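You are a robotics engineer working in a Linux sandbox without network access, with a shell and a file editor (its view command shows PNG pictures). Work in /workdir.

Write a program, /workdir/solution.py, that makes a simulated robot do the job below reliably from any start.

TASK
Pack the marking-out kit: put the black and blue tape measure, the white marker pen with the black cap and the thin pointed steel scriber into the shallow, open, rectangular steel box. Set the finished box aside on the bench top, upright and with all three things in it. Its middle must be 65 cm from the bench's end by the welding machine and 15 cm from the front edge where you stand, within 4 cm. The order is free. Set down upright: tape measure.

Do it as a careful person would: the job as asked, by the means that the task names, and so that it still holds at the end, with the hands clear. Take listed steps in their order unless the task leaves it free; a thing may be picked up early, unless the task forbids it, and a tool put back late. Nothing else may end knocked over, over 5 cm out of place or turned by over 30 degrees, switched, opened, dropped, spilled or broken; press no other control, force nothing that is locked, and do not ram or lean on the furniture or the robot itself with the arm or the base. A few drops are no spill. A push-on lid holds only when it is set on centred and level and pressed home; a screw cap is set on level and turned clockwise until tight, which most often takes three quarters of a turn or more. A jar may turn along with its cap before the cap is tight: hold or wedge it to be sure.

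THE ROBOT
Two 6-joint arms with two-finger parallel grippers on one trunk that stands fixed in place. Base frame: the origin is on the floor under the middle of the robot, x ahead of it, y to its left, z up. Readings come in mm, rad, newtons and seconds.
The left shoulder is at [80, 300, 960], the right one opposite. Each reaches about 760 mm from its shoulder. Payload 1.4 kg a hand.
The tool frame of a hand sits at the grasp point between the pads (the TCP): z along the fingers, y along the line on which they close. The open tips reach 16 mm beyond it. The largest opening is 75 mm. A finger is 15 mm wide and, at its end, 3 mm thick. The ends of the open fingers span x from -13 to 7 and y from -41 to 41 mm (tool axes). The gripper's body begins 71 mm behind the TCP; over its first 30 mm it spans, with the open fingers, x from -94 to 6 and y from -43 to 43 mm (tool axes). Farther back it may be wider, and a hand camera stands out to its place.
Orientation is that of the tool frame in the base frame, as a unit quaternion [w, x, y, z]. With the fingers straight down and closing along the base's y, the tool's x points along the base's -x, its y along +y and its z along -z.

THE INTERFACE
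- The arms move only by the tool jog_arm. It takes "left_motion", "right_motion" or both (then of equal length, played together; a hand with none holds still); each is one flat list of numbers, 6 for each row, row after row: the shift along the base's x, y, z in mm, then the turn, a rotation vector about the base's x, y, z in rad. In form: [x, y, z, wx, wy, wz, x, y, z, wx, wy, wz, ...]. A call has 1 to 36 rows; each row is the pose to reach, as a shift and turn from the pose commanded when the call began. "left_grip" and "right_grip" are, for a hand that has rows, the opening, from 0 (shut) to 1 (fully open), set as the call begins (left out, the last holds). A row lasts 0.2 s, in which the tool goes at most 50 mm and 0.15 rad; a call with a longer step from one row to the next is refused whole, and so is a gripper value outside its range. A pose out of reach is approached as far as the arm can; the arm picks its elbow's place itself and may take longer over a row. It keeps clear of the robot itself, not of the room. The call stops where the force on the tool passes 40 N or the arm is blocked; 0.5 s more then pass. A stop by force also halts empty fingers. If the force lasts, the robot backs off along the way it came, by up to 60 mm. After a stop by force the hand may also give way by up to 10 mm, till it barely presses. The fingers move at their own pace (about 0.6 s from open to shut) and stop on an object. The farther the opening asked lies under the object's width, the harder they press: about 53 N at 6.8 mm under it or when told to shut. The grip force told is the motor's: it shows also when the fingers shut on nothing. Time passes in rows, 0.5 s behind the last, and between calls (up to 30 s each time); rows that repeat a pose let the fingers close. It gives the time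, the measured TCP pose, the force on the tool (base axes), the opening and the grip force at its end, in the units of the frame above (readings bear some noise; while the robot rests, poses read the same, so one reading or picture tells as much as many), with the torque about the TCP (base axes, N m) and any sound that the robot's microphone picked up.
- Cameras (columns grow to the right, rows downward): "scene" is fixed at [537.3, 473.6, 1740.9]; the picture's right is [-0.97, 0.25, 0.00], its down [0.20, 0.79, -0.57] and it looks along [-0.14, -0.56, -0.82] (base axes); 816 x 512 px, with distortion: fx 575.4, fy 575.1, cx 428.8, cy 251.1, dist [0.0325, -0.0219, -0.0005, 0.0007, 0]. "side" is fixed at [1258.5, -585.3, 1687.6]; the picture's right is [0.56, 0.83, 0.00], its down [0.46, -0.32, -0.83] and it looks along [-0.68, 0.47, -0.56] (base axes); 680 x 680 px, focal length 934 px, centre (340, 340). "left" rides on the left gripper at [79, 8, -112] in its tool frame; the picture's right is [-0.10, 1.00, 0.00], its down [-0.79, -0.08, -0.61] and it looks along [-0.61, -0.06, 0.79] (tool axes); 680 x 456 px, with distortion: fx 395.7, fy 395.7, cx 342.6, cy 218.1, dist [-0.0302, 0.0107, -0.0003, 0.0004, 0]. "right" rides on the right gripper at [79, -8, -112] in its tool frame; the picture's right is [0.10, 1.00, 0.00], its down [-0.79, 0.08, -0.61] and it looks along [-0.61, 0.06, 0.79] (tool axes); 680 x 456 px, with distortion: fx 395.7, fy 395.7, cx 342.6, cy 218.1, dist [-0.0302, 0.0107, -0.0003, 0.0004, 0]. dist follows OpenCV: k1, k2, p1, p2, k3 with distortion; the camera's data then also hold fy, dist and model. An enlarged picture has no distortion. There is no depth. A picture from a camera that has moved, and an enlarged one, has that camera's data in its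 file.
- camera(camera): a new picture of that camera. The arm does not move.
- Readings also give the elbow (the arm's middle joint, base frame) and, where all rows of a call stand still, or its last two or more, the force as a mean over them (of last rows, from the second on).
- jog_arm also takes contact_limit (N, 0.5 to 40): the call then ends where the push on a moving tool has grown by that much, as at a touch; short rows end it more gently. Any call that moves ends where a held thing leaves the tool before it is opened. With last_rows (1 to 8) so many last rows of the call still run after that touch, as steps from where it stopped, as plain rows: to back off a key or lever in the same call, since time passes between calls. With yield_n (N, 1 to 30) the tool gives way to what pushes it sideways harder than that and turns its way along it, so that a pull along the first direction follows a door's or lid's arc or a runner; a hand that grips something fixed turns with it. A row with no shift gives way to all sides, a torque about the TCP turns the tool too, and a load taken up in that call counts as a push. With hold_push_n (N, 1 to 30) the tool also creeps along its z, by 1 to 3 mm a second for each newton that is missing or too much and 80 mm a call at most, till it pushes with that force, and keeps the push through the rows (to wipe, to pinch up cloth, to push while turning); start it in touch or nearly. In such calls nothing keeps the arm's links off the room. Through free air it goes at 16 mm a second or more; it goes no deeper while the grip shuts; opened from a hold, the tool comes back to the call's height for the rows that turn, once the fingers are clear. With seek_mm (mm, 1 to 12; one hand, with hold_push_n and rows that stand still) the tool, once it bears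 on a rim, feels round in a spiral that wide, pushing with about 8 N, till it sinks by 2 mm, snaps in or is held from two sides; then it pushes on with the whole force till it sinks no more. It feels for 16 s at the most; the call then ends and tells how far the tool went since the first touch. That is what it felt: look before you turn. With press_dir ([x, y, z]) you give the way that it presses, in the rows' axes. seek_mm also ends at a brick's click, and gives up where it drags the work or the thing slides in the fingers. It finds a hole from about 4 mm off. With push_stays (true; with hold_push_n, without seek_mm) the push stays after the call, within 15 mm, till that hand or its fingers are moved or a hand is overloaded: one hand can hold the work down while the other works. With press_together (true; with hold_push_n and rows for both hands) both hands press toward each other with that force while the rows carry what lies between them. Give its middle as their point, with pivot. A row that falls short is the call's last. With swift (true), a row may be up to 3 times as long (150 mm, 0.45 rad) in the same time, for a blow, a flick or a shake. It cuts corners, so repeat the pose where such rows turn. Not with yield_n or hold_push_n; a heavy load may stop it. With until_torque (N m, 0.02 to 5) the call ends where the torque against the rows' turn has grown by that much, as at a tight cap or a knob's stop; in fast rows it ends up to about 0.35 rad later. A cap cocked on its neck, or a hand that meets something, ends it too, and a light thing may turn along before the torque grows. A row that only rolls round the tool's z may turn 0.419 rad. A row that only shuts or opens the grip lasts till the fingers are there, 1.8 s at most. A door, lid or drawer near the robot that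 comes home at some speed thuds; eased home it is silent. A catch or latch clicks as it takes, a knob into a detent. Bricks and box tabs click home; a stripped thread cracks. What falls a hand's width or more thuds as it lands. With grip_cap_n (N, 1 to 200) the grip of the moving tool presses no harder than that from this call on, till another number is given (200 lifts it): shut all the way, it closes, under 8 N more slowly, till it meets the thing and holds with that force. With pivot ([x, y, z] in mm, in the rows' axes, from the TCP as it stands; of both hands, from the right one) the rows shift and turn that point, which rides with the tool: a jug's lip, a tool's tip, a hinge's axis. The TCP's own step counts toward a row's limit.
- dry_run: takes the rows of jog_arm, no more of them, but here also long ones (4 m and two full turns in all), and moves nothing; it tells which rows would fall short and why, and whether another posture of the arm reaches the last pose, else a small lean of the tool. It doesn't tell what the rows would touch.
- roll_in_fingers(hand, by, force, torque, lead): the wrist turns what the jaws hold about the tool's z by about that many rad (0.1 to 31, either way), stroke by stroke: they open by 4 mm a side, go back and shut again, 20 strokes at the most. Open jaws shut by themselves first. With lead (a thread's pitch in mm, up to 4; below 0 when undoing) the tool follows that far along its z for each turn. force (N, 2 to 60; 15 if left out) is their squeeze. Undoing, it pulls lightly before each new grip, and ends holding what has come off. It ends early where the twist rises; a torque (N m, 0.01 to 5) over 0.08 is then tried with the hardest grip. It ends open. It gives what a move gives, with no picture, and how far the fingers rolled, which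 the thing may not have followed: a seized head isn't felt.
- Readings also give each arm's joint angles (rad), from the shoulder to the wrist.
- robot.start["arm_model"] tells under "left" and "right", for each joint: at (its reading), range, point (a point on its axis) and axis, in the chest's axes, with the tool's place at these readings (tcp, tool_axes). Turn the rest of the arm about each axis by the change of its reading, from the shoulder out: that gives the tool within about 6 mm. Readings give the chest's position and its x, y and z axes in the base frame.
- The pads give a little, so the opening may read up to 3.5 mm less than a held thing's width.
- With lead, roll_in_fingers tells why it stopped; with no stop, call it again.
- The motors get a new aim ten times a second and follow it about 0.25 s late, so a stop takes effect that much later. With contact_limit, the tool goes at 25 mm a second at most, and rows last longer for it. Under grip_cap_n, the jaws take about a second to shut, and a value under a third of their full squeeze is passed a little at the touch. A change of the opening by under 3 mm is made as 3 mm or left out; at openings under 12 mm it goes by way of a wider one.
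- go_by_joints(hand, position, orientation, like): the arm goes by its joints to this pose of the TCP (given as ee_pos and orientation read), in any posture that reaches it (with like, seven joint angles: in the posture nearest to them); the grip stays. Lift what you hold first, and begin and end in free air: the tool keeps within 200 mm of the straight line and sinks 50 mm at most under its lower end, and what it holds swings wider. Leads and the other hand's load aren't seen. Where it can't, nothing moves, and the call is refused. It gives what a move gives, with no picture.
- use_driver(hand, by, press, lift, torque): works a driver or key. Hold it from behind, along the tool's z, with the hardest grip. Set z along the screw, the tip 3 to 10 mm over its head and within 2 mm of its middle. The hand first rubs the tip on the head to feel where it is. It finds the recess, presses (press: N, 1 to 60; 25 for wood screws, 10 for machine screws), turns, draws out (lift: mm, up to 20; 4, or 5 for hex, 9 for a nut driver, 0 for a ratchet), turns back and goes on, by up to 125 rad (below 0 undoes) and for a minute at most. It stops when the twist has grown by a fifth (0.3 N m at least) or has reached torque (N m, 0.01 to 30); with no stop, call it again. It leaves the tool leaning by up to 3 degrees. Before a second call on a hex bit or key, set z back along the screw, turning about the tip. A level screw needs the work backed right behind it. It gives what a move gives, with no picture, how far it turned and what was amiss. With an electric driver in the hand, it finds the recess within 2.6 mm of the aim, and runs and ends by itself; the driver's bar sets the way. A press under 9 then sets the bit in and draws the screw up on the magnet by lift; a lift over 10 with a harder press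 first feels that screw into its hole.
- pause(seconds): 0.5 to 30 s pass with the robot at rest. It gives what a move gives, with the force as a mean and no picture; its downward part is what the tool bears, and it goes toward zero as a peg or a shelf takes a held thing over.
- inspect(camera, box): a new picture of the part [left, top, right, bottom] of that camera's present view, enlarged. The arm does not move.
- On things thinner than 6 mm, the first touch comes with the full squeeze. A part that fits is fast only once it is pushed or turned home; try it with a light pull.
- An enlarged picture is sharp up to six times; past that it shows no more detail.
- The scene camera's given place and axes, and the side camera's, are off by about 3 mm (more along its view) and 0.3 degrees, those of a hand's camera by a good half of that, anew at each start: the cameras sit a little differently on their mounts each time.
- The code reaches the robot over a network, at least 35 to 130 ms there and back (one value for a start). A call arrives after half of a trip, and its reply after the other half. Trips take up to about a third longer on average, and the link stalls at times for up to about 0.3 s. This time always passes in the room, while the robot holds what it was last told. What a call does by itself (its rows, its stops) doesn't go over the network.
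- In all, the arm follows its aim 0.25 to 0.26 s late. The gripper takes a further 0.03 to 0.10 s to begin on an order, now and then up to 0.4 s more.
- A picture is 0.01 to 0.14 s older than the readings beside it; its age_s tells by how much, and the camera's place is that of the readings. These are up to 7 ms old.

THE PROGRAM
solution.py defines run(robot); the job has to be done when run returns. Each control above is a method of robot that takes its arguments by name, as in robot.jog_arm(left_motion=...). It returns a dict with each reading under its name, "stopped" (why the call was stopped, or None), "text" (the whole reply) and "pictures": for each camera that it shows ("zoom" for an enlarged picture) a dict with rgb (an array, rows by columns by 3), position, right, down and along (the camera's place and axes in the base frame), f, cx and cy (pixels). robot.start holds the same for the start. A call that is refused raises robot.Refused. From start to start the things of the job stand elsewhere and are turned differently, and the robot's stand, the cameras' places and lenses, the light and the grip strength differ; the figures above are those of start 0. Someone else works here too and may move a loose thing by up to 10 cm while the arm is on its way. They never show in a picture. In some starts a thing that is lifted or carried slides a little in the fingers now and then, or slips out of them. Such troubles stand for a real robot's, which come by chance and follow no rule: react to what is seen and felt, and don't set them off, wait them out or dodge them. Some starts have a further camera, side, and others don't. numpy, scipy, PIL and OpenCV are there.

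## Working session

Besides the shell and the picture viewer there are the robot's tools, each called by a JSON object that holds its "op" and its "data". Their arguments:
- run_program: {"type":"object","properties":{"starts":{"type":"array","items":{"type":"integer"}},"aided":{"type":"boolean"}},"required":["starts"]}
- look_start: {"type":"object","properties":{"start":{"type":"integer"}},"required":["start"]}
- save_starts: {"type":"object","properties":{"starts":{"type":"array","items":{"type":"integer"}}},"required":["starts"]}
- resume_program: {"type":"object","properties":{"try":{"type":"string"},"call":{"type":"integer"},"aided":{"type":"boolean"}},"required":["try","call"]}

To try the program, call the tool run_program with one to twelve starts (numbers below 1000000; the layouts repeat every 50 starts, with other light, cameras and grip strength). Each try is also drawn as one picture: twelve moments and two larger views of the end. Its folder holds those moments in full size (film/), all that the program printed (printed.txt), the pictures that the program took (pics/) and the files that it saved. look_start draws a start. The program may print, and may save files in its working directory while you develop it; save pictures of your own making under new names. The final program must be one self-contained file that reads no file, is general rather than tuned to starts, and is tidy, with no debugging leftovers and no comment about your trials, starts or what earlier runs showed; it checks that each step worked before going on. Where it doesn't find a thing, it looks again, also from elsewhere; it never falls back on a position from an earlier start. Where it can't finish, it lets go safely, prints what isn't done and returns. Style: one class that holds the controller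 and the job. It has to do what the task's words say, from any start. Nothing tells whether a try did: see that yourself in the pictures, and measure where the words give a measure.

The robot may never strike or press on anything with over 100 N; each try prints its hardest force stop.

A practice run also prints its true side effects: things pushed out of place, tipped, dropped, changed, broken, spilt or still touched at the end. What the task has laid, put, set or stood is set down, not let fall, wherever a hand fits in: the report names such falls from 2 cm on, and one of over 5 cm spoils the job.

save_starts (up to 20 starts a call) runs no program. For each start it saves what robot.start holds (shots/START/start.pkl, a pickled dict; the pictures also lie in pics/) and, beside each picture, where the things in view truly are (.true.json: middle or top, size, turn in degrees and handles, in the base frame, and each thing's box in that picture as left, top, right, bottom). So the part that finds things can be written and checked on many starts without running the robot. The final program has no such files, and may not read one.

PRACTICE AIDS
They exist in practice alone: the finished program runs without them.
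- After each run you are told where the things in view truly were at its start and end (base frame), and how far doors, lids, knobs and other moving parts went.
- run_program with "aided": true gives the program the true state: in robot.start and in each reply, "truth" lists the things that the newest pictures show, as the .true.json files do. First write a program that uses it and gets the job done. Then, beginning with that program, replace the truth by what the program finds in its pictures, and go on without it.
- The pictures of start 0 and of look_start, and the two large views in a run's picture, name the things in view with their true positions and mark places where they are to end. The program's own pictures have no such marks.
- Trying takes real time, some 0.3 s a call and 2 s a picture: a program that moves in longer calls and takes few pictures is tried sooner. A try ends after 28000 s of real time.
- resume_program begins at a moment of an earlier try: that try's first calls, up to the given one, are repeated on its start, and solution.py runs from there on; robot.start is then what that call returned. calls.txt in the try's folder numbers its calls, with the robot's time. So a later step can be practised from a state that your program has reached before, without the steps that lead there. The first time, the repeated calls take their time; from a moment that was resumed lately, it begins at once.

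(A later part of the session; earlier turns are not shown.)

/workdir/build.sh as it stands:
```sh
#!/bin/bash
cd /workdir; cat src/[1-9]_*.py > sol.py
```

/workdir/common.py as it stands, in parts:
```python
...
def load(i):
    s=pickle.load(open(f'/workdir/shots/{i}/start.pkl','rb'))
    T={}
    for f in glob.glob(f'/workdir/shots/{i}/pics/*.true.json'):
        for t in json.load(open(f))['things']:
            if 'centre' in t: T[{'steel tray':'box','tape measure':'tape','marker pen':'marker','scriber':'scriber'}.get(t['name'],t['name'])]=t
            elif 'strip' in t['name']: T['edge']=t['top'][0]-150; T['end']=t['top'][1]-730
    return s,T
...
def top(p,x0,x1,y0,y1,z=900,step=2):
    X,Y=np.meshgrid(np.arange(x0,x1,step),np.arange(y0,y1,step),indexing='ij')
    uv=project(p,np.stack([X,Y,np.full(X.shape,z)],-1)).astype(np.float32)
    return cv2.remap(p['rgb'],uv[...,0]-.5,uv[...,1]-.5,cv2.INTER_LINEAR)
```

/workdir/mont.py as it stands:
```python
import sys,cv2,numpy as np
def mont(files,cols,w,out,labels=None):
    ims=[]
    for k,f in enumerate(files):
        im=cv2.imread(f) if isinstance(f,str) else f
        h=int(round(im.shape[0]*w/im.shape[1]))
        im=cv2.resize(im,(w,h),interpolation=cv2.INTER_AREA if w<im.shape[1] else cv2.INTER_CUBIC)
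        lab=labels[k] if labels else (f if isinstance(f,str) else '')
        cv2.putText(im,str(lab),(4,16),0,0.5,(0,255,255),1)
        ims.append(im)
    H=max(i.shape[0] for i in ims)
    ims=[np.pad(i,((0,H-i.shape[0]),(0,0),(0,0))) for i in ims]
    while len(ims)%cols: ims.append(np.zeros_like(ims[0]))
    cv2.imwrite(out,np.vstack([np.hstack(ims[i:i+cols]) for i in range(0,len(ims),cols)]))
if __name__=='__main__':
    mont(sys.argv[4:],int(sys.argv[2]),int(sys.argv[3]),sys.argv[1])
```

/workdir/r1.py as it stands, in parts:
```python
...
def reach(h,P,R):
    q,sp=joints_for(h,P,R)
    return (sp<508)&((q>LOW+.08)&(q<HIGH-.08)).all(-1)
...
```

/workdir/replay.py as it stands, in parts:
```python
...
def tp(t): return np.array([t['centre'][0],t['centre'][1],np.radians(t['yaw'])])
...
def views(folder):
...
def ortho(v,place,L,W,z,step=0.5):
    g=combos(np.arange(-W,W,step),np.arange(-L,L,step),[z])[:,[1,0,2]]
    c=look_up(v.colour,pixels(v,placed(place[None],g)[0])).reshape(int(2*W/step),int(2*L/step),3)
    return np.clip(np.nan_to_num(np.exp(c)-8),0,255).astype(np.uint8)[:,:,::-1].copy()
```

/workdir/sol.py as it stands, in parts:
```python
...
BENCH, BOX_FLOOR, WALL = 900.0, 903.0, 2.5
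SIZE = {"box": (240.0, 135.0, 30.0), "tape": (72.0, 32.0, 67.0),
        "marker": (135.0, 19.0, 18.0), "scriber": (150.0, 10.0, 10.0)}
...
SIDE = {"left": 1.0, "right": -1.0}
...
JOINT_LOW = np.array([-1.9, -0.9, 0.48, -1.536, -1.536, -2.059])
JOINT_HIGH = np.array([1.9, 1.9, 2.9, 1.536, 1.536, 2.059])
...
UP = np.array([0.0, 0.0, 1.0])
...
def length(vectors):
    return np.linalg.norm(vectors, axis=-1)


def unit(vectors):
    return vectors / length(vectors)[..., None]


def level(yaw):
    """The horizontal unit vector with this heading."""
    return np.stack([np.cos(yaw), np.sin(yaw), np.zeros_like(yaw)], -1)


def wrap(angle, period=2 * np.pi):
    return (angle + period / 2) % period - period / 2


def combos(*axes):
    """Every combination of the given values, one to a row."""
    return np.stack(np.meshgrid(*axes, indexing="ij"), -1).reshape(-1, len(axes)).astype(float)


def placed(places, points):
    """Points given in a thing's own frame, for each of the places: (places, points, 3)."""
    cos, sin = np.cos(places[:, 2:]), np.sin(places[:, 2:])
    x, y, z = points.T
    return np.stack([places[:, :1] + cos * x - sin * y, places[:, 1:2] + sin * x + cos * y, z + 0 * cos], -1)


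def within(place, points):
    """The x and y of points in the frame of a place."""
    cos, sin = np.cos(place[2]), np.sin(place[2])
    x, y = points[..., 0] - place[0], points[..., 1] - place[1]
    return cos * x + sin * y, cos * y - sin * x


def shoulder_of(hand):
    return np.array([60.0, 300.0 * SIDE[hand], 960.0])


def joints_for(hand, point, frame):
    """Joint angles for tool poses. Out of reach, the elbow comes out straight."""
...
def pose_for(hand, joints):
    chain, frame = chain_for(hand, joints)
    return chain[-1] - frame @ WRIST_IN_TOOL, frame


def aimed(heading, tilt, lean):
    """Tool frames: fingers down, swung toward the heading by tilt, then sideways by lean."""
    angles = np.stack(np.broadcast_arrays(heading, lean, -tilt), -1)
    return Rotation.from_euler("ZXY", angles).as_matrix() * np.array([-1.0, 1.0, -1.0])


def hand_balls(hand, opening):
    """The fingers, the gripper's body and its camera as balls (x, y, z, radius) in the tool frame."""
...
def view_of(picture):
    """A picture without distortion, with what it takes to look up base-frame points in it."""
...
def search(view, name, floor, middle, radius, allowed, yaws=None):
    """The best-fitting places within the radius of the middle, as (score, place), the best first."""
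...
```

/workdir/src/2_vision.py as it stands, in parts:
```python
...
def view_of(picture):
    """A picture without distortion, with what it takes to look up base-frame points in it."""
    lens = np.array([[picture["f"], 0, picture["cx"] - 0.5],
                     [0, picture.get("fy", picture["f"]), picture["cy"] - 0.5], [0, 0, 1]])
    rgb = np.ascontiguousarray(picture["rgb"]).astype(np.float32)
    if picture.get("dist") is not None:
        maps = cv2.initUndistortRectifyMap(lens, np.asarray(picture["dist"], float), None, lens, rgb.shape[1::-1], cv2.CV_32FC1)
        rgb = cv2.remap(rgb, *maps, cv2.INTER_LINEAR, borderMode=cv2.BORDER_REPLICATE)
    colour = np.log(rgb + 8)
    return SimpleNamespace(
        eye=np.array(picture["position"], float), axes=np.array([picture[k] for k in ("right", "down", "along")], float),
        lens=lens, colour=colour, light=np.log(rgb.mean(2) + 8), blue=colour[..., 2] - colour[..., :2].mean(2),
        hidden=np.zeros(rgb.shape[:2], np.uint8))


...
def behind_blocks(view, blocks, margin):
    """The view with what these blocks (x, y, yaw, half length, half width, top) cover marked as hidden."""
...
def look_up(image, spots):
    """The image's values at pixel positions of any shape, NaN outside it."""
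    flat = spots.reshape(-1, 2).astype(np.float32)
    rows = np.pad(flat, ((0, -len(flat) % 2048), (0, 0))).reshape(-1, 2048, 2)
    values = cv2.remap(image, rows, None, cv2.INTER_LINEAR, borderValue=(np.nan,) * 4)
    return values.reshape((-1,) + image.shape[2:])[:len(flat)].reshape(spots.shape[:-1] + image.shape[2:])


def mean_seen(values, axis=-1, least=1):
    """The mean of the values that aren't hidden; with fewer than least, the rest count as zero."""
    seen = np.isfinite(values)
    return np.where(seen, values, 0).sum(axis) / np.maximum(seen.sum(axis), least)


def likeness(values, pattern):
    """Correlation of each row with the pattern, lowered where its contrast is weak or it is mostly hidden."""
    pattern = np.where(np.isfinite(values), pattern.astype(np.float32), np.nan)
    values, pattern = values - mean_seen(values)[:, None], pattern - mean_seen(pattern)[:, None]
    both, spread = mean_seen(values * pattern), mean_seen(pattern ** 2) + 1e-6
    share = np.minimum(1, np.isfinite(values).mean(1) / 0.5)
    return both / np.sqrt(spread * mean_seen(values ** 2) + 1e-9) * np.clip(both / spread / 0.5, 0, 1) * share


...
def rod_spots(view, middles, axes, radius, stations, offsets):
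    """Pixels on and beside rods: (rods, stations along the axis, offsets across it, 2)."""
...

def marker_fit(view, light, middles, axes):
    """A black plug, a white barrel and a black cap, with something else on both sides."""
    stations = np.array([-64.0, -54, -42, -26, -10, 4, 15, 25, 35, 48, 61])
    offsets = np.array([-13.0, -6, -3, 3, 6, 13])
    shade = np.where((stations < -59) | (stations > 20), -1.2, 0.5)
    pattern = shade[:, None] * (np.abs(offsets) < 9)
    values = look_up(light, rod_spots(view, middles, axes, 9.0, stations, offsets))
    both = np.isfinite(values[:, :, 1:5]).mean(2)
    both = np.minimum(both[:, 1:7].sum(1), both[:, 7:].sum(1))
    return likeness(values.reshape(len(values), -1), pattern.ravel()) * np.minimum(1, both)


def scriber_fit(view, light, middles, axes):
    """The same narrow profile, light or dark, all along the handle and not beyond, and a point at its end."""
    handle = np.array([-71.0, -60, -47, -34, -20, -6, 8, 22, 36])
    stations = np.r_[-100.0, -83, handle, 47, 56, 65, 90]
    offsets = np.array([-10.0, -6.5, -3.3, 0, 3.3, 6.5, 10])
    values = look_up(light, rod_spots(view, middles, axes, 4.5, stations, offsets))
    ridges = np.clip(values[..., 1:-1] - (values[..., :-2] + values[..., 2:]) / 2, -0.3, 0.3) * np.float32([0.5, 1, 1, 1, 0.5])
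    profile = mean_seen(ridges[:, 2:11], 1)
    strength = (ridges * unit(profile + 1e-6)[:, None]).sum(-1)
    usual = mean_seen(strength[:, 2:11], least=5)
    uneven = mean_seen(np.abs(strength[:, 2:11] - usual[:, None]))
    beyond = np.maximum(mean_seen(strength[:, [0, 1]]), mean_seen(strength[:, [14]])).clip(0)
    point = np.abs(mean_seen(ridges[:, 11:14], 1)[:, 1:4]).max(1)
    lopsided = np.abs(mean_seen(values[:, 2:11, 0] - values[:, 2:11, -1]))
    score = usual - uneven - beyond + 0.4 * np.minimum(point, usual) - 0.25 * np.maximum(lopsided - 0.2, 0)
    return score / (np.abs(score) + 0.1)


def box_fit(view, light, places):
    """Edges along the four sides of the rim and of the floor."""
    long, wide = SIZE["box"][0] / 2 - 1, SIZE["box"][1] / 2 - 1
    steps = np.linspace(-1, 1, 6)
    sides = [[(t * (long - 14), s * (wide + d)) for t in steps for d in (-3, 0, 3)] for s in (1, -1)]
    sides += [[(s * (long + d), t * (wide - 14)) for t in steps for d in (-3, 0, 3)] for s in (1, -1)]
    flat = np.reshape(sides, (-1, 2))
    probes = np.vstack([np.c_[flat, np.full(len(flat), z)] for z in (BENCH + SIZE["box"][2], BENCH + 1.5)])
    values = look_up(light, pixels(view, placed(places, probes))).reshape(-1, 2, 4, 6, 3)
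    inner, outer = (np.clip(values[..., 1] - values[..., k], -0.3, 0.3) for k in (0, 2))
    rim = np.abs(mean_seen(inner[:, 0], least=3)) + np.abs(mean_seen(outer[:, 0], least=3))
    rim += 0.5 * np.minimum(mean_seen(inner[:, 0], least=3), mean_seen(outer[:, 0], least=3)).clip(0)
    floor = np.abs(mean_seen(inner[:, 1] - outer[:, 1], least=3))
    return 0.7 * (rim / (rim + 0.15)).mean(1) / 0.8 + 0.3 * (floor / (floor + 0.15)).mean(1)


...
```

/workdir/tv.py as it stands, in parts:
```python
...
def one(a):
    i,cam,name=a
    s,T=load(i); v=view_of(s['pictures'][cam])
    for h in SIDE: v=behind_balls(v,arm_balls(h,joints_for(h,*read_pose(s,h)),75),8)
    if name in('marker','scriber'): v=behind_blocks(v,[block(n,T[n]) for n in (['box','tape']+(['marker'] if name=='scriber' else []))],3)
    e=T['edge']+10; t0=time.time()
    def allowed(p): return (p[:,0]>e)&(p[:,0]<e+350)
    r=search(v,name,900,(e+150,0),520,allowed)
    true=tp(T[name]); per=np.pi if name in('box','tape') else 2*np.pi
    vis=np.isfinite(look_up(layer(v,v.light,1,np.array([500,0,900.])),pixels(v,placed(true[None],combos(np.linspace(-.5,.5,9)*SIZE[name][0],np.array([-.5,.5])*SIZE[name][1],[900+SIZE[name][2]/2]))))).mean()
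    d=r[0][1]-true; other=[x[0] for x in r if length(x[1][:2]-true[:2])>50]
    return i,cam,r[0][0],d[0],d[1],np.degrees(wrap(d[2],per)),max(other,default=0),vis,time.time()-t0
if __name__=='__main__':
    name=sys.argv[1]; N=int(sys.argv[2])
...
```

View /workdir/v/a.png

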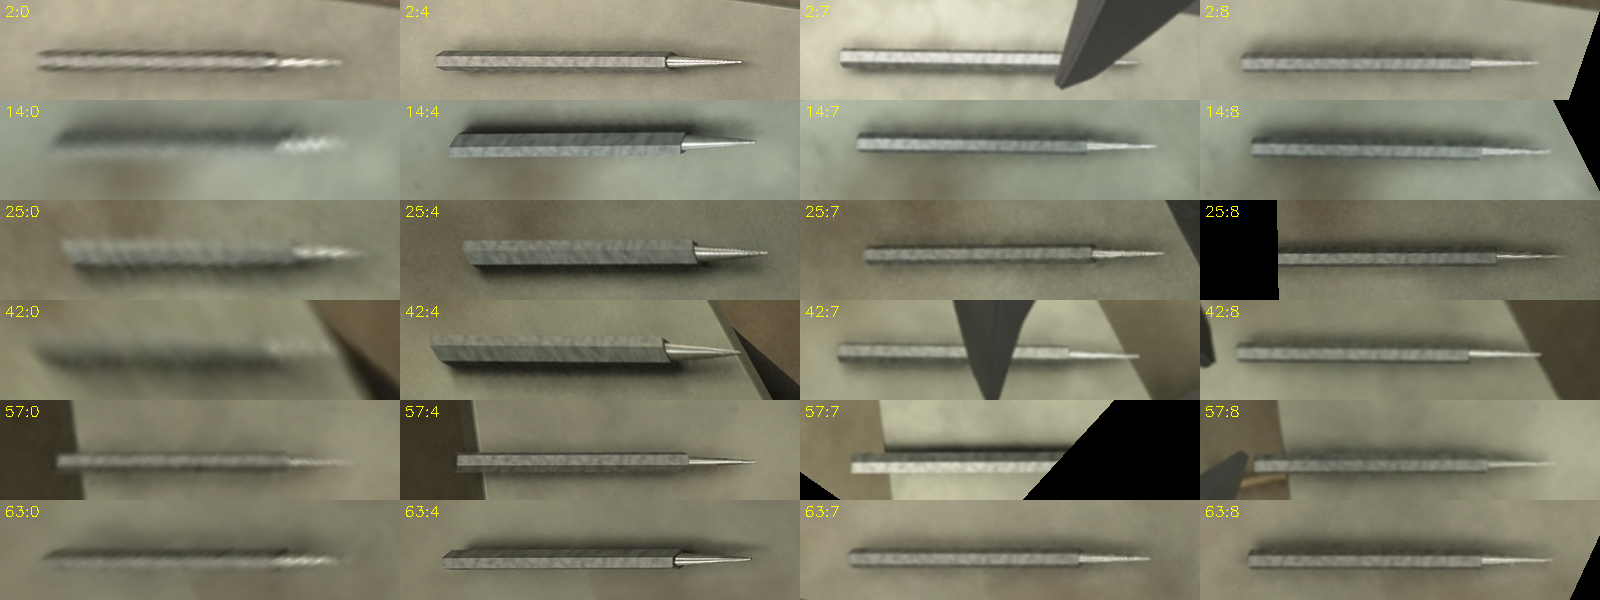

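```bash
cd /workdir && python3 - <<'E'
import re
s=open('src/2_vision.py').read()
s=s.replace("hidden=np.zeros(rgb.shape[:2], np.uint8))","hidden=np.pad(np.zeros(np.subtract(rgb.shape[:2], 12), np.uint8), 6, constant_values=1))")
a=s.index('def marker_fit'); b=s.index('def box_fit')
s=s[:a]+'''def marker_fit(view, light, middles, axes):
    """A black plug, a white barrel and a black cap, with the same ground on both sides."""
    stations = np.array([-64.0, -54, -42, -26, -10, 4, 15, 25, 35, 48, 61])
    offsets = np.array([-14.0, -6, -3, 3, 6, 14])
    shade = np.where((stations < -59) | (stations > 20), -1.2, 0.5)
    pattern = shade[:, None] * (np.abs(offsets) < 9)
    values = look_up(light, rod_spots(view, middles, axes, 9.0, stations, offsets))
    body = values[:, :, 1:5].mean(2)
    raised = mean_seen(body[:, 1:7] - np.maximum(values[:, 1:7, 0], values[:, 1:7, 5]), least=2)
    sunk = mean_seen(np.minimum(values[:, 7:, 0], values[:, 7:, 5]) - body[:, 7:], least=2)
    apart = np.clip(raised / 0.15, -1, 1) + np.clip(sunk / 0.4, -1, 1)
    return 0.7 * likeness(values.reshape(len(values), -1), pattern.ravel()) + 0.15 * apart


def scriber_fit(view, light, middles, axes):
    """The same narrow profile, light or dark, all along the handle and not beyond, and a bright point at its end."""
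    stations = np.array([-92.0, -81, 83, 94, -71, -60, -47, -34, -20, -6, 8, 22, 36])
    values = look_up(light, rod_spots(view, middles, axes, 4.5, stations, np.arange(-3, 4) * 3.3))
    ridges = np.clip(values[..., 1:-1] - (values[..., :-2] + values[..., 2:]) / 2, -0.3, 0.3) * np.float32([0.5, 1, 1, 1, 0.5])
    strength = (ridges[:, 4:] * unit(mean_seen(ridges[:, 4:], 1) + 1e-6)[:, None]).sum(-1)
    usual = mean_seen(strength, least=6)
    uneven = mean_seen(np.abs(strength - usual[:, None]))
    beyond = np.maximum(mean_seen(length(ridges[:, :2])), mean_seen(length(ridges[:, 2:4])))
    lopsided = np.abs(mean_seen(values[:, 4:, 0] - values[:, 4:, -1]))
    handle = usual - uneven - 0.7 * beyond - 0.25 * np.maximum(lopsided - 0.2, 0)

    values = look_up(light, rod_spots(view, middles, axes, 1.0, np.array([44.0, 51, 58, 65]), np.array([-5.5, -1.3, 1.3, 5.5])))
    bright = np.clip(np.maximum(values[..., 1], values[..., 2]) - np.maximum(values[..., 0], values[..., 3]), -0.3, 0.3)
    point = mean_seen(bright, least=2)
    return 0.65 * handle / (np.abs(handle) + 0.07) + 0.35 * point / (np.abs(point) + 0.07)


'''+s[b:]
s=s.replace('''    share = np.minimum(1, np.isfinite(values).mean(1) / 0.5)''','''    share = np.minimum(1, np.isfinite(values).mean(1) / 0.6)''')
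open('src/2_vision.py','w').write(s)
t=open('tv.py').read()
t=t.replace("    e=T['edge']+10; t0","    e=T['edge']+10\n    if name in('marker','scriber'): v=behind_blocks(v,[(e-400,0,0,400,1200,900)],0)\n    t0")
open('tv.py','w').write(t)
E
./build.sh; python3 tv.py marker 30; python3 tv.py scriber 30
```

```text
marker 29 of 30 score pct [0.86 0.88 0.91] err rms [4.3 3.9 1.7] other max [0.62 0.72 0.77] time 1.7
   21 scene [0.88, -2.72, -4.15, -6.42, 0.73, 0.78]
scriber 20 of 30 score pct [0.62 0.72 0.79] err rms [4.5 6.3 0.9] other max [0.48 0.6  0.63] time 5.3
   0 scene [0.84, 2.9, 4.02, 179.63, 0.49, 1.0]
   4 scene [0.8, -5.14, -4.59, 179.89, 0.62, 1.0]
   5 scene [0.53, 305.79, -568.02, -158.4, 0.53, 0.39]
   12 scene [0.6, -1.65, -38.57, 2.01, 0.43, 0.67]
   17 scene [0.85, 0.74, -2.8, 179.6, 0.46, 0.83]
   19 scene [0.83, 23.95, -16.07, -0.18, 0.41, 0.78]
   21 scene [0.84, -9.26, -5.09, -179.47, 0.63, 1.0]
   23 scene [0.51, 218.23, -587.57, -147.26, 0.51, 1.0]
   24 scene [0.74, 3.92, -5.4, 179.18, 0.47, 0.89]
   29 scene [0.78, 6.22, -4.79, -179.25, 0.37, 0.94]
```

```bash
cd /workdir && cat > i3.py <<'E'
from tv import *
from replay import ortho
from mont import mont
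ims=[];labs=[]
for i in (0,4,12,17,19,21,23,24,29):
    s,T=load(i); v=view_of(s['pictures']['scene']); t=tp(T['scriber'])
    r=search(v,'scriber',900,t[:2],20,lambda p:p[:,0]>0,t[2]+np.array([-.05,0,.05]))
    r2=search(v,'scriber',900,t[:2],20,lambda p:p[:,0]>0,t[2]+np.pi+np.array([-.05,0,.05]))
    ims.append(ortho(v,t,110,30,904.5)); labs.append('%d %.2f %.2f'%(i,r[0][0],r2[0][0]))
mont(ims,3,440,'v/a.png',labs)
E
python3 i3.py
```

```text
(no output)
```

View /workdir/v/a.png

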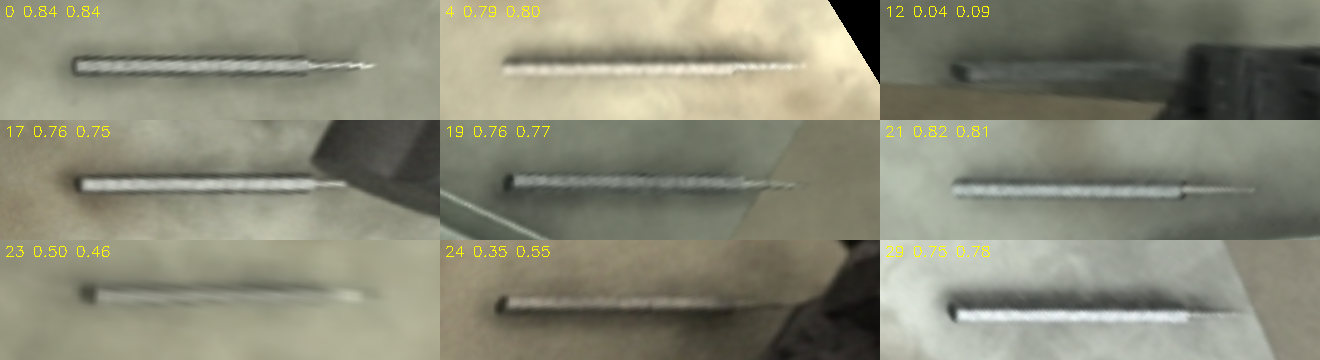

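```bash
cd /workdir && python3 - <<'E'
s=open('src/2_vision.py').read()
a=s.index("    values = look_up(light, rod_spots(view, middles, axes, 1.0,"); b=s.index('def box_fit')
s=s[:a]+'''    ends = np.array([-70.0, -62, -54, 27, 35, 45, 54, 62, 70])
    values = look_up(light, rod_spots(view, middles, axes, 1.0, ends, np.array([-15.0, -7, -4.5, -1.3, 1.3, 4.5, 7, 15])))
    bright = np.maximum(values[:, 5:, 3], values[:, 5:, 4]) - np.maximum(values[:, 5:, 2], values[:, 5:, 5])
    shadow = (values[..., 0] + values[..., 7]) / 2 - values[..., 1:7].min(2)
    taper = mean_seen(shadow[:, :5]) - mean_seen(shadow[:, 5:]) if len(ends) else 0
    taper *= np.isfinite(shadow[:, 5:]).any(1)
    point = mean_seen(np.clip(bright, -0.3, 0.3), least=2)
    return 0.6 * leaning(handle, 0.07) + 0.2 * leaning(point, 0.05) + 0.2 * leaning(taper, 0.08)


'''.replace(" if len(ends) else 0","")+s[b:]
s=s.replace('''def likeness(''','''def leaning(evidence, scale):
    """Evidence for or against, brought to between -1 and 1."""
    return evidence / (np.abs(evidence) + scale)


def likeness(''')
open('src/2_vision.py','w').write(s)
E
./build.sh; python3 tv.py scriber 40
cat > i4.py <<'E'
from replay import *
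def blk(n,p): return [*p,SIZE[n][0]/2,SIZE[n][1]/2,900+SIZE[n][2]]
for s in (2,14,25,42,57,63):
    T,(front,end),V=views(f'runs/009_start{s}')
    for n,ks in (('scriber',(4,7,8)),('marker',(5,7,8,9)),('tape',(6,10)),('box',(2,9,10))):
        o=[]
        for k in ks:
            v=V[k][1]
            if n in('marker','scriber'): v=behind_blocks(v,[blk(m,T[m]) for m in T if m!=n and m!='scriber']+[(front-400,0,0,400,1200,900)],2)
            r=search(v,n,900,T[n][:2],110,lambda p:p[:,0]>front)
            d=r[0][1]-T[n]; oth=max([x[0] for x in r if length(x[1][:2]-T[n][:2])>50],default=0)
            o.append('%.2f/%.2f(%d,%d,%d)'%(r[0][0],oth,d[0],d[1],np.degrees(wrap(d[2],np.pi if n in('box','tape') else 2*np.pi))))
        print(s,n,*o)
E
python3 i4.py
```

```text
scriber 32 of 40 score pct [0.64 0.69 0.78] err rms [4.4 5.9 0.9] other max [0.48 0.65 0.7 ] time 7.5
   5 scene [0.61, 305.44, -568.0, -158.06, 0.61, 0.39]
   12 scene [0.47, -1.97, -33.71, 1.32, 0.32, 0.67]
   17 scene [0.81, 1.14, -2.58, 178.91, 0.54, 0.83]
   21 scene [0.8, 17.81, -2.53, -179.47, 0.7, 1.0]
   23 scene [0.64, 218.27, -587.58, -146.92, 0.64, 1.0]
   32 scene [0.59, 184.61, 137.64, -10.03, 0.59, 0.28]
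   33 scene [0.69, -2.57, 0.9, 177.68, 0.65, 1.0]
   34 scene [0.78, 13.01, -0.67, -179.85, 0.42, 0.89]
2 scriber 0.84/0.20(5,0,0) 0.84/0.66(7,23,-179) 0.85/0.26(6,2,0)
2 marker 0.90/0.75(6,1,0) 0.91/0.58(4,1,0) 0.95/0.57(1,1,-2) 0.09/0.09(-61,-93,83)
2 tape 0.71/0.00(4,6,4) 0.69/0.30(3,3,1)
2 box 0.84/0.57(3,0,0) 0.75/0.60(4,4,0) 0.61/0.56(5,-10,7)
14 scriber 0.84/0.43(-3,-5,0) 0.84/0.41(0,-5,1) 0.83/0.18(0,-6,0)
14 marker 0.92/0.69(-2,-7,1) 0.32/0.32(93,21,-1) 0.37/0.37(-100,48,38) 0.69/0.69(-101,-20,172)
14 tape 0.68/0.00(-2,-3,0) 0.49/0.47(-8,-45,-83)
14 box 0.86/0.64(-2,-5,0) 0.91/0.00(-2,-2,0) 0.62/0.62(20,58,-42)
25 scriber 0.86/0.00(-3,-11,0) 0.84/0.70(-4,-10,0) 0.84/0.25(-1,-10,0)
25 marker 0.89/0.73(0,-8,-1) 0.25/0.25(41,96,-131) 0.76/0.76(-64,-81,133) 0.90/0.76(-4,-6,-1)
25 tape 0.71/0.00(-3,-4,0) 0.66/0.00(-2,-6,2)
25 box 0.88/0.60(-1,-8,0) 0.66/0.62(-2,-8,0) 0.51/0.51(93,-60,80)
42 scriber 0.85/0.38(2,-1,0) 0.84/0.42(3,0,1) 0.84/0.56(2,-1,0)
42 marker 0.85/0.57(0,-2,-2) 0.33/0.33(37,72,-14) 0.35/0.35(79,87,63) 0.95/0.47(0,0,0)
42 tape 0.88/0.00(1,-3,-7) 0.75/0.00(3,-2,2)
42 box 0.80/0.59(2,-2,0) 0.81/0.63(4,3,0) 0.80/0.69(3,-1,0)
57 scriber 0.83/0.00(1,4,0) 0.74/0.00(-6,2,176) 0.82/0.18(0,7,0)
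57 marker 0.95/0.59(2,5,0) 0.98/0.57(2,5,0) 0.02/0.02(-49,114,-69) 0.01/0.01(-125,-56,162)
57 tape 0.55/0.48(0,2,-5) 0.54/0.00(2,7,-3)
57 box 0.88/0.00(1,4,0) 0.80/0.00(2,4,0) 0.66/0.66(86,38,73)
63 scriber 0.82/0.16(4,-4,0) 0.84/0.27(3,-2,0) 0.85/0.44(4,-2,0)
63 marker 0.90/0.66(4,0,-2) 0.93/0.78(5,1,-8) 0.83/0.48(4,0,-1) 0.60/0.60(-40,-95,60)
63 tape 0.87/0.00(6,-2,0) 0.67/0.00(4,-3,-2)
63 box 0.84/0.00(3,-4,0) 0.87/0.00(4,-1,0) 0.54/0.54(83,21,75)
```

```bash
cd /workdir && python3 - <<'E'
s=open('src/2_vision.py').read()
a=s.index('def marker_fit'); b=s.index('def scriber_fit')
s=s[:a]+'''def marker_fit(view, light, middles, axes):
    """A black plug, a white barrel and a black cap, with the same ground all round."""
    stations = np.array([-75.0, -64, -54, -42, -26, -10, 4, 15, 25, 35, 48, 62, 75])
    offsets = np.array([-14.0, -11, -7, -3, 3, 7, 11, 14])
    shade = np.where((stations < -59) | (stations > 20), -1.2, 0.5) * (np.abs(stations) < 68)
    pattern = shade[:, None] * (np.abs(offsets) < 9)
    values = look_up(light, rod_spots(view, middles, axes, 9.0, stations, offsets))
    body, sides = values[..., 3:5].mean(2), values[..., [0, -1]]
    barrel = mean_seen(body[:, 2:8] - sides[:, 2:8].max(2), least=2)
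    cap = mean_seen(sides[:, 8:12].min(2) - body[:, 8:12], least=2)
    apart = np.minimum(np.clip(barrel / 0.1, -1, 1), np.clip(cap / 0.4, -1, 1))
    return 0.8 * likeness(values.reshape(len(values), -1), pattern.ravel()) + 0.2 * apart


'''+s[b:]
open('src/2_vision.py','w').write(s)
E
cat > src/4_planning.py <<'E'

# ---------------------------------------------------------------- planning

TILTS = np.radians([-30, -15, 0, 10, 20, 28, 35, 41, 46, 50])
# How each thing may be taken: where along it, how far askew and leaning, how wide open, with the tips how high.
GRIPS = {
    "scriber": SimpleNamespace(along=(-60, -45, -30, -10, 10, 30), skew=(0, 15, 30), lean=(0, 4), openings=(26, 42), tips=0.0),
    "marker": SimpleNamespace(along=(-55, -45, -30, -10, 10, 30, 45, 55), skew=(0, 15, 28, 40), lean=(0, 12), openings=(34, 52, 64), tips=1.0),
    "tape": SimpleNamespace(along=(0,), skew=(0, 12, 24), lean=(0,), openings=(52, 75), tips=28.0),
    "box": SimpleNamespace(openings=(18, 32), tips=6.0)}
PLAY = 11.0


def both_ways(degrees):
    return np.radians(np.unique(np.r_[degrees, np.negative(degrees)]))


def block_of(name, place):
    """A thing as a block: x, y, yaw, half length, half width and the height of its top."""
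    return (*place, SIZE[name][0] / 2, SIZE[name][1] / 2, BOX_FLOOR + SIZE[name][2])


def walls_of(place):
    long, wide, high = SIZE["box"][0] / 2, SIZE["box"][1] / 2, BENCH + SIZE["box"][2]
    middles = placed(place[None], np.array([(0, wide - 1, 0), (0, 1 - wide, 0), (long - 1, 0, 0), (1 - long, 0, 0)]))[0]
    return [(x, y, place[2] + k // 2 * np.pi / 2, (long, wide)[k // 2], WALL / 2, high) for k, (x, y, _) in enumerate(middles)]


def outlines(name, places):
    """Points all round the foot of a thing, for each of the places."""
    points = combos(np.linspace(-0.5, 0.5, 9) * SIZE[name][0], np.array([-0.5, 0.5]) * SIZE[name][1], [BENCH])
    return placed(places, points)


def gaps(points, radii, blocks):
    """The least distance between each set of balls and the blocks; below zero where they overlap."""
    least = np.full(points.shape[:-2], 999.0)
    for block in blocks:
        x, y = within(block, points)
        beyond = np.stack([np.abs(x) - block[3], np.abs(y) - block[4], points[..., 2] - block[5]], -1)
        distance = length(np.maximum(beyond, 0)) + np.minimum(beyond.max(-1), 0) - radii
        least = np.minimum(least, distance.min(-1))
    return least


def hand_gaps(hand, points, frames, opening, blocks):
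    """How far the hand at these poses is from the blocks and, but for its fingers, from the bench top."""
    balls = hand_balls(hand, opening)
    middles = points[:, None] + balls[:, :3] @ frames.transpose(0, 2, 1)
    above = (middles[..., 2] - balls[:, 3])[:, balls[:, 2] < -30].min(1) - BOX_FLOOR
    return np.minimum(gaps(middles, balls[:, 3], blocks), above + 3)


def tightness(gap, wanted):
    """The cost of having less room than wanted."""
    return np.where(gap < 1.5, np.inf, 4 * np.maximum(1 - gap / wanted, 0) ** 2)


def strain(joints):
    """The cost of being near the joints' limits."""
    spare = np.minimum(joints - JOINT_LOW, JOINT_HIGH - joints) / [0.3, 0.3, 0.35, 0.2, 0.2, 0.2]
    return np.where(spare.min(-1) < 0, np.inf, 1.5 * (np.maximum(1 - spare, 0) ** 2).sum(-1))


def stance(spots, tips, headings, tilts, leans, opening):
    """Tool poses with the fingers' ends on either side of the spots and their lowest corner at the height of tips."""
    frames = aimed(headings, tilts, leans)
    points = spots - 12 * frames[..., 2]
    lowest = points[:, 2] + (frames[:, 2] @ combos((-7, 7), (-opening / 2 - 3, opening / 2 + 3), [16]).T).min(1)
    rising = unit(UP - frames[:, 2:, 1] * frames[..., 1])
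    return points + rising * ((tips - lowest) / rising[:, 2])[:, None], frames


def hoisted(hand, joints, height):
    """The posture with the hand raised by turning the shoulder alone, which is always within reach."""
    radius = length((pose_for(hand, joints)[0] - shoulder_of(hand))[..., :2]) - 20
    raised = np.array(joints)
    raised[..., 1] -= np.arcsin(np.minimum(height / radius, 0.7))
    return raised


def table(**columns):
    """The options, one to a row, that aren't ruled out, the cheapest first."""
    order = np.argsort(columns["cost"])[:np.isfinite(columns["cost"]).sum()]
    return np.rec.fromarrays([values[order] for values in columns.values()],
                             [(key, float, values.shape[1:]) for key, values in columns.items()])


def checked(hand, offsets, poses, opening, blocks, cost, wanted=10.0, most=2500):
    """Joint angles for the poses, and their cost with that of strain and of tight room added."""
    joints = joints_for(hand, *poses)
    cost = cost + strain(joints - np.minimum(offsets, [9, 9, 0.08, 9, 9, 9]))
    best = np.argsort(cost)[:min(most, np.isfinite(cost).sum())]
    room = np.full(len(cost), np.inf)
    room[best] = tightness(hand_gaps(hand, poses[0][best], poses[1][best], opening, blocks), wanted)
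    return joints, cost + room


def pick_options(hand, offsets, name, place, floor, blocks, front):
    """The ways to take a thing. Closing on it askew turns it to the heading of the hand."""
    grip, found = GRIPS[name], []
    along, flip, skew, tilt, lean = combos(grip.along, (0, np.pi), both_ways(grip.skew), TILTS, both_ways(grip.lean)).T
    spots = np.r_[place[:2], floor + SIZE[name][2] / 2] + along[:, None] * level(place[2])
    cost = (along / 50) ** 2 + (skew / 0.4) ** 2 + (lean / grip.lean[-1] * 57.3) ** 2 if grip.lean[-1] else (skew / 0.3) ** 2
    cost = cost + 0.6 * (tilt / 0.7) ** 2 + 2 * np.clip((front + 15 - spots[:, 0]) / 15, 0, 2)
    for opening in grip.openings:
        poses = stance(spots, floor + grip.tips, place[2] + flip + skew, tilt, lean, opening)
        joints, total = checked(hand, offsets, poses, opening, [*blocks, block_of(name, place)], cost)
        found.append(table(cost=total + opening / 200, joints=joints, opening=opening + 0 * cost,
                           ahead=along * np.cos(flip), flip=flip, tilt=tilt))
    found = np.sort(np.concatenate(found), order="cost").view(np.recarray)
    return found[np.sort(np.unique(np.c_[found.ahead, found.tilt], axis=0, return_index=True)[1])]


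def put_options(hand, offsets, name, picks, spots, floor, blocks):
    """The ways to set a thing, taken as in one of the picks, down at one of the spots (x, y, heading, cost)."""
    grip, opening = GRIPS[name], SIZE[name][1] + PLAY
    pick, spot, lean = combos(np.arange(len(picks)), np.arange(len(spots)), both_ways(grip.lean)).T
    held, (x, y, heading, cost) = picks[pick.astype(int)], spots[spot.astype(int)].T
    middles = np.c_[x, y, np.full(len(x), floor + SIZE[name][2] / 2)] + held.ahead[:, None] * level(heading)
    poses = stance(middles, floor + grip.tips, heading, held.tilt, lean, opening)
    joints, cost = checked(hand, offsets, poses, opening, blocks, cost + held.cost + 3 * np.abs(lean))
    return table(cost=cost, joints=joints, pick=pick, place=np.c_[x, y, heading - held.flip])


def free_spots(name, places, blocks, front):
    """Those of the places at which the thing has room and is borne by the bench, with the cost of tight room."""
    feet = outlines(name, places)
    cost = tightness(gaps(feet, 0.0, blocks) - 4, 13.0) + np.where(places[:, 0] < front + 20, np.inf, 0)
    cost += np.clip((front + 10 - feet[..., 0].min(1)) / 25, 0, 2)
    return np.c_[places, cost][np.isfinite(cost)]


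def box_spots(name, box, blocks, front):
    """Places for a thing inside the box."""
    yaws = np.radians(np.arange(0, 360, 15 if name == "tape" else 7.5))
    inside = combos(np.arange(-90, 91, 15), np.arange(-40, 41, 10), yaws)
    inside = inside[(np.abs(outlines(name, inside)[..., :2]) < np.array(SIZE["box"][:2]) / 2 - 8).all((1, 2))]
    places = placed(box[None], inside * [1, 1, 0])[0] + (inside[:, 2:] + box[2]) * UP
    return free_spots(name, places, blocks, front)
E
./build.sh
cat > p1.py <<'E'
from tv import *
def one(i):
    s,T=load(i); front=T['edge']+10; P={n:tp(T[n]) for n in SIZE}; out=[]; t0=time.time()
    done=[]
    for n in ('scriber','marker','tape'):
        blocks=walls_of(P['box'])+[block_of(m,P[m]) for m in P if m not in(n,'box')]+[(front+650,0,0,295,900,945)]
        spots=box_spots(n,P['box'],blocks,front); best=None; pk=9e9
        for h in SIDE:
            picks=pick_options(h,np.zeros(6),n,P[n],900,blocks,front)
            if not len(picks): continue
            pk=min(pk,picks.cost[0])
            puts=put_options(h,np.zeros(6),n,picks[:30],spots,903,blocks)
            if len(puts) and (best is None or puts.cost[0]<best[0]): best=(puts.cost[0],h,picks[int(puts.pick[0])],puts[0])
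        if best:
            P[n]=best[3].place; out.append('%s %4.1f/%4.1f t%3d a%3d n%4d'%(best[1][0],pk,best[0],np.degrees(best[2].tilt),best[2].ahead,len(spots)))
        else: out.append('- %4.1f/ --- %15d'%(min(pk,99),len(spots)))
    return '%2d %d '%(i,front)+' | '.join(out)+' %.1fs'%(time.time()-t0)
if __name__=='__main__':
    with Pool(2) as p: print('\n'.join(p.map(one,range(50))))
E
python3 p1.py
```

```text
 0 360 l  0.2/ 0.5 t 28 a-10 n 626 | l  0.4/ 0.8 t 35 a-10 n 238 | r  0.4/ 3.0 t 41 a  0 n  44 1.0s
 1 360 l  0.2/ 0.4 t 20 a-10 n 626 | r  1.2/ 1.2 t 41 a-30 n 192 | r  0.5/ 1.4 t 20 a  0 n  46 0.8s
 2 460 l  0.2/ 1.0 t 41 a 10 n 626 | l  1.3/ 2.9 t 46 a-10 n  82 | r  0.8/ 0.9 t 35 a  0 n  46 0.4s
 3 360 l  0.3/ 0.4 t 20 a-10 n 626 | l  2.1/ 3.2 t 41 a-30 n  54 | r  0.8/ 1.5 t 35 a  0 n  50 0.6s
 4 360 l  0.3/ 0.8 t 35 a-10 n 626 | l  0.8/ 1.1 t 46 a-10 n  76 | r  0.5/ 2.2 t 20 a  0 n  32 0.5s
 5 460 l  0.3/ 1.5 t 46 a-10 n 626 | l  2.5/ 3.1 t 46 a-10 n  76 | r  0.5/ 3.7 t 50 a  0 n  32 0.4s
 6 460 l  0.4/ 0.5 t 28 a-10 n 626 | l  0.4/ 0.7 t 28 a-10 n 146 | r  1.3/ 3.2 t 50 a  0 n  48 0.7s
 7 460 l  0.3/ 0.6 t 28 a-10 n 626 | l  1.8/ 2.2 t 50 a-10 n  40 | r  1.2/ 2.2 t-29 a  0 n  34 0.4s
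 8 360 l  0.2/ 0.3 t-14 a 10 n 626 | l  2.0/ 2.0 t 50 a-10 n 106 | r  0.3/ 1.4 t 20 a  0 n  62 0.7s
 9 360 l  0.2/ 0.3 t 10 a-10 n 626 | r  1.1/ 1.1 t 46 a-10 n 238 | r  0.4/ 2.9 t-14 a  0 n  40 0.8s
10 360 l  0.3/ 0.3 t 10 a 10 n 596 | l  0.8/ 0.8 t 35 a-10 n 190 | r  0.6/ 3.0 t 28 a  0 n  26 0.8s
11 460 l  0.3/ 0.7 t 28 a-10 n 626 | l  4.0/ 4.5 t 50 a-30 n  94 | -  0.8/ ---              16 0.5s
12 360 l  0.2/ 0.4 t 20 a-10 n 626 | l  1.4/ 1.7 t 50 a-30 n 106 | r  0.5/ 1.5 t 20 a  0 n  62 0.8s
13 360 l  0.3/ 0.3 t 10 a-10 n 626 | l  1.4/ 1.4 t 41 a-10 n 166 | r  0.7/ 3.1 t 41 a  0 n  16 0.6s
14 360 l  0.2/ 0.5 t 28 a-10 n 626 | l  0.4/ 0.6 t 28 a-10 n 244 | r  0.4/ 2.5 t-14 a  0 n  20 0.8s
15 360 l  0.2/ 0.3 t 10 a-10 n 626 | l  0.6/ 0.6 t 28 a-10 n 238 | r  0.3/ 2.5 t  0 a  0 n  44 0.6s
16 460 l  0.2/ 0.8 t 35 a-10 n 626 | l  0.6/ 1.0 t 41 a-10 n  76 | r  1.0/ 4.4 t 50 a  0 n  32 0.5s
17 460 l  0.3/ 0.5 t-14 a 10 n 626 | l  4.1/ 4.1 t 46 a-30 n 264 | r  1.1/ 2.0 t 46 a  0 n  36 0.5s
18 360 l  0.2/ 0.7 t 35 a-10 n 626 | l  0.9/ 1.9 t 46 a-10 n  72 | r  0.3/ 1.2 t 41 a  0 n  68 0.7s
19 310 l  0.2/ 0.3 t  0 a 10 n 626 | l  0.6/ 0.6 t 28 a-10 n 192 | r  0.3/ 1.1 t 10 a  0 n 100 0.9s
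20 510 l  1.4/ 1.9 t 50 a 10 n 626 | l  2.3/ 2.4 t 41 a-10 n 250 | r  0.8/ 2.6 t 41 a  0 n  54 0.5s
21 360 l  0.8/ 0.8 t 20 a 10 n 626 | l  0.8/ 1.0 t 28 a 10 n 102 | r  0.3/ 1.4 t-14 a  0 n  42 0.8s
22 360 l  0.2/ 0.5 t 28 a-10 n 626 | l  0.4/ 0.8 t 35 a-10 n  92 | r  0.6/ 1.4 t 28 a  0 n  24 0.8s
23 360 l  0.2/ 0.7 t 35 a-10 n 626 | l  2.0/ 3.0 t 41 a 10 n  66 | r  0.5/ 1.5 t 20 a  0 n  34 0.8s
24 360 l  0.2/ 0.4 t 20 a-10 n 626 | l  0.8/ 0.8 t 35 a-10 n 144 | r  0.3/ 1.3 t 20 a  0 n  80 0.7s
25 510 l  1.0/ 1.0 t 46 a-10 n 614 | l  4.2/ 4.3 t 50 a-55 n 134 | r  3.1/ 6.2 t 50 a  0 n  64 0.4s
26 360 l  0.2/ 0.4 t 20 a-10 n 626 | l  0.9/ 0.9 t 41 a-10 n  84 | r  0.5/ 1.7 t 20 a  0 n  20 0.8s
27 360 l  0.3/ 0.3 t-14 a 10 n 626 | l  1.2/ 2.9 t 50 a-10 n  82 | r  0.5/ 0.5 t 20 a  0 n 152 0.7s
28 360 l  0.2/ 0.4 t 10 a-10 n 626 | l  1.4/ 1.4 t 41 a-10 n 238 | r  1.0/ 2.3 t 28 a  0 n  38 0.5s
29 360 l  0.2/ 0.5 t 28 a-10 n 626 | l  0.8/ 1.1 t 35 a 10 n  66 | r  0.4/ 1.1 t 10 a  0 n  34 0.9s
30 360 l  0.2/ 0.5 t 20 a-10 n 626 | l  0.8/ 2.0 t 35 a-10 n  82 | r  0.5/ 0.6 t 20 a  0 n  46 0.9s
31 360 l  0.2/ 0.3 t 10 a-10 n 626 | l  0.6/ 0.6 t 28 a-10 n 238 | r  0.4/ 3.1 t 20 a  0 n  32 0.8s
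32 460 l  0.4/ 0.5 t 28 a-10 n 626 | l  7.1/ 8.8 t 50 a-45 n  82 | r  0.5/ 0.9 t 35 a  0 n 140 0.4s
33 460 l  0.2/ 0.3 t-14 a-10 n 596 | l  1.7/ 1.7 t 50 a-10 n 160 | r  3.2/ 6.1 t 41 a  0 n  20 0.5s
34 360 l  0.2/ 0.7 t 35 a-10 n 626 | l  0.6/ 0.9 t 41 a-10 n 106 | r  0.4/ 1.6 t 35 a  0 n  62 0.7s
35 360 l  0.2/ 0.2 t  0 a 10 n 626 | l  1.4/ 1.4 t 41 a-10 n 272 | r  0.6/ 1.2 t 35 a  0 n  74 0.7s
36 360 l  0.2/ 0.4 t 20 a-10 n 626 | r  1.2/ 1.2 t 50 a 10 n 238 | r  0.3/ 3.0 t 10 a  0 n  16 0.6s
37 310 l  0.3/ 0.4 t 20 a-10 n 626 | l  0.6/ 0.6 t 28 a-10 n 151 | r  0.4/ 1.2 t 10 a  0 n  54 0.8s
38 360 l  0.2/ 0.4 t 20 a 10 n 626 | l  0.5/ 0.6 t 28 a 10 n  92 | r  0.5/ 1.8 t 20 a  0 n  24 0.6s
39 460 l  4.7/ 4.7 t 50 a-10 n 626 | l  2.1/ 2.4 t 41 a-10 n 269 | r  1.3/ 2.3 t 50 a  0 n  40 0.3s
40 360 l  0.3/ 0.3 t 10 a-10 n 626 | r  1.6/ 1.6 t 46 a-10 n 262 | r  0.4/ 1.3 t 20 a  0 n  40 0.9s
41 360 l  0.2/ 0.4 t 20 a-10 n 626 | l  0.8/ 2.0 t 35 a-10 n  82 | r  0.4/ 1.1 t 41 a  0 n  46 0.8s
42 360 l  0.2/ 0.7 t 35 a-10 n 626 | l  1.5/ 1.8 t 41 a-30 n  92 | r  0.4/ 1.3 t 20 a  0 n  18 0.7s
43 360 l  0.3/ 0.4 t 20 a-10 n 626 | r  3.2/ 3.2 t 50 a-45 n 244 | r  0.5/ 3.3 t 20 a  0 n  16 0.6s
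44 360 l  0.3/ 0.5 t 28 a-10 n 626 | l  0.8/ 1.7 t 35 a-10 n  72 | r  0.5/ 0.7 t 20 a  0 n  68 0.7s
45 360 l  0.2/ 0.3 t 10 a-10 n 626 | l  0.9/ 0.9 t 41 a-10 n 238 | r  0.4/ 2.6 t 10 a  0 n  44 0.7s
46 360 l  0.3/ 0.7 t 35 a-10 n 626 | l  0.7/ 1.0 t 41 a-10 n  92 | r  0.5/ 1.2 t 20 a  0 n  18 0.7s
47 360 l  0.2/ 0.4 t 20 a-10 n 626 | l  1.4/ 1.4 t 41 a-10 n 238 | r  0.3/ 2.8 t 28 a  0 n  32 0.6s
48 360 l  0.3/ 0.7 t 35 a-10 n 626 | r  0.8/ 1.5 t 35 a-30 n  54 | r  0.4/ 0.7 t 10 a  0 n  50 0.6s
49 360 l  0.3/ 0.3 t  0 a 10 n 626 | l  2.3/ 2.3 t-29 a 10 n 272 | r  0.3/ 3.3 t 20 a  0 n  32 0.7s
```

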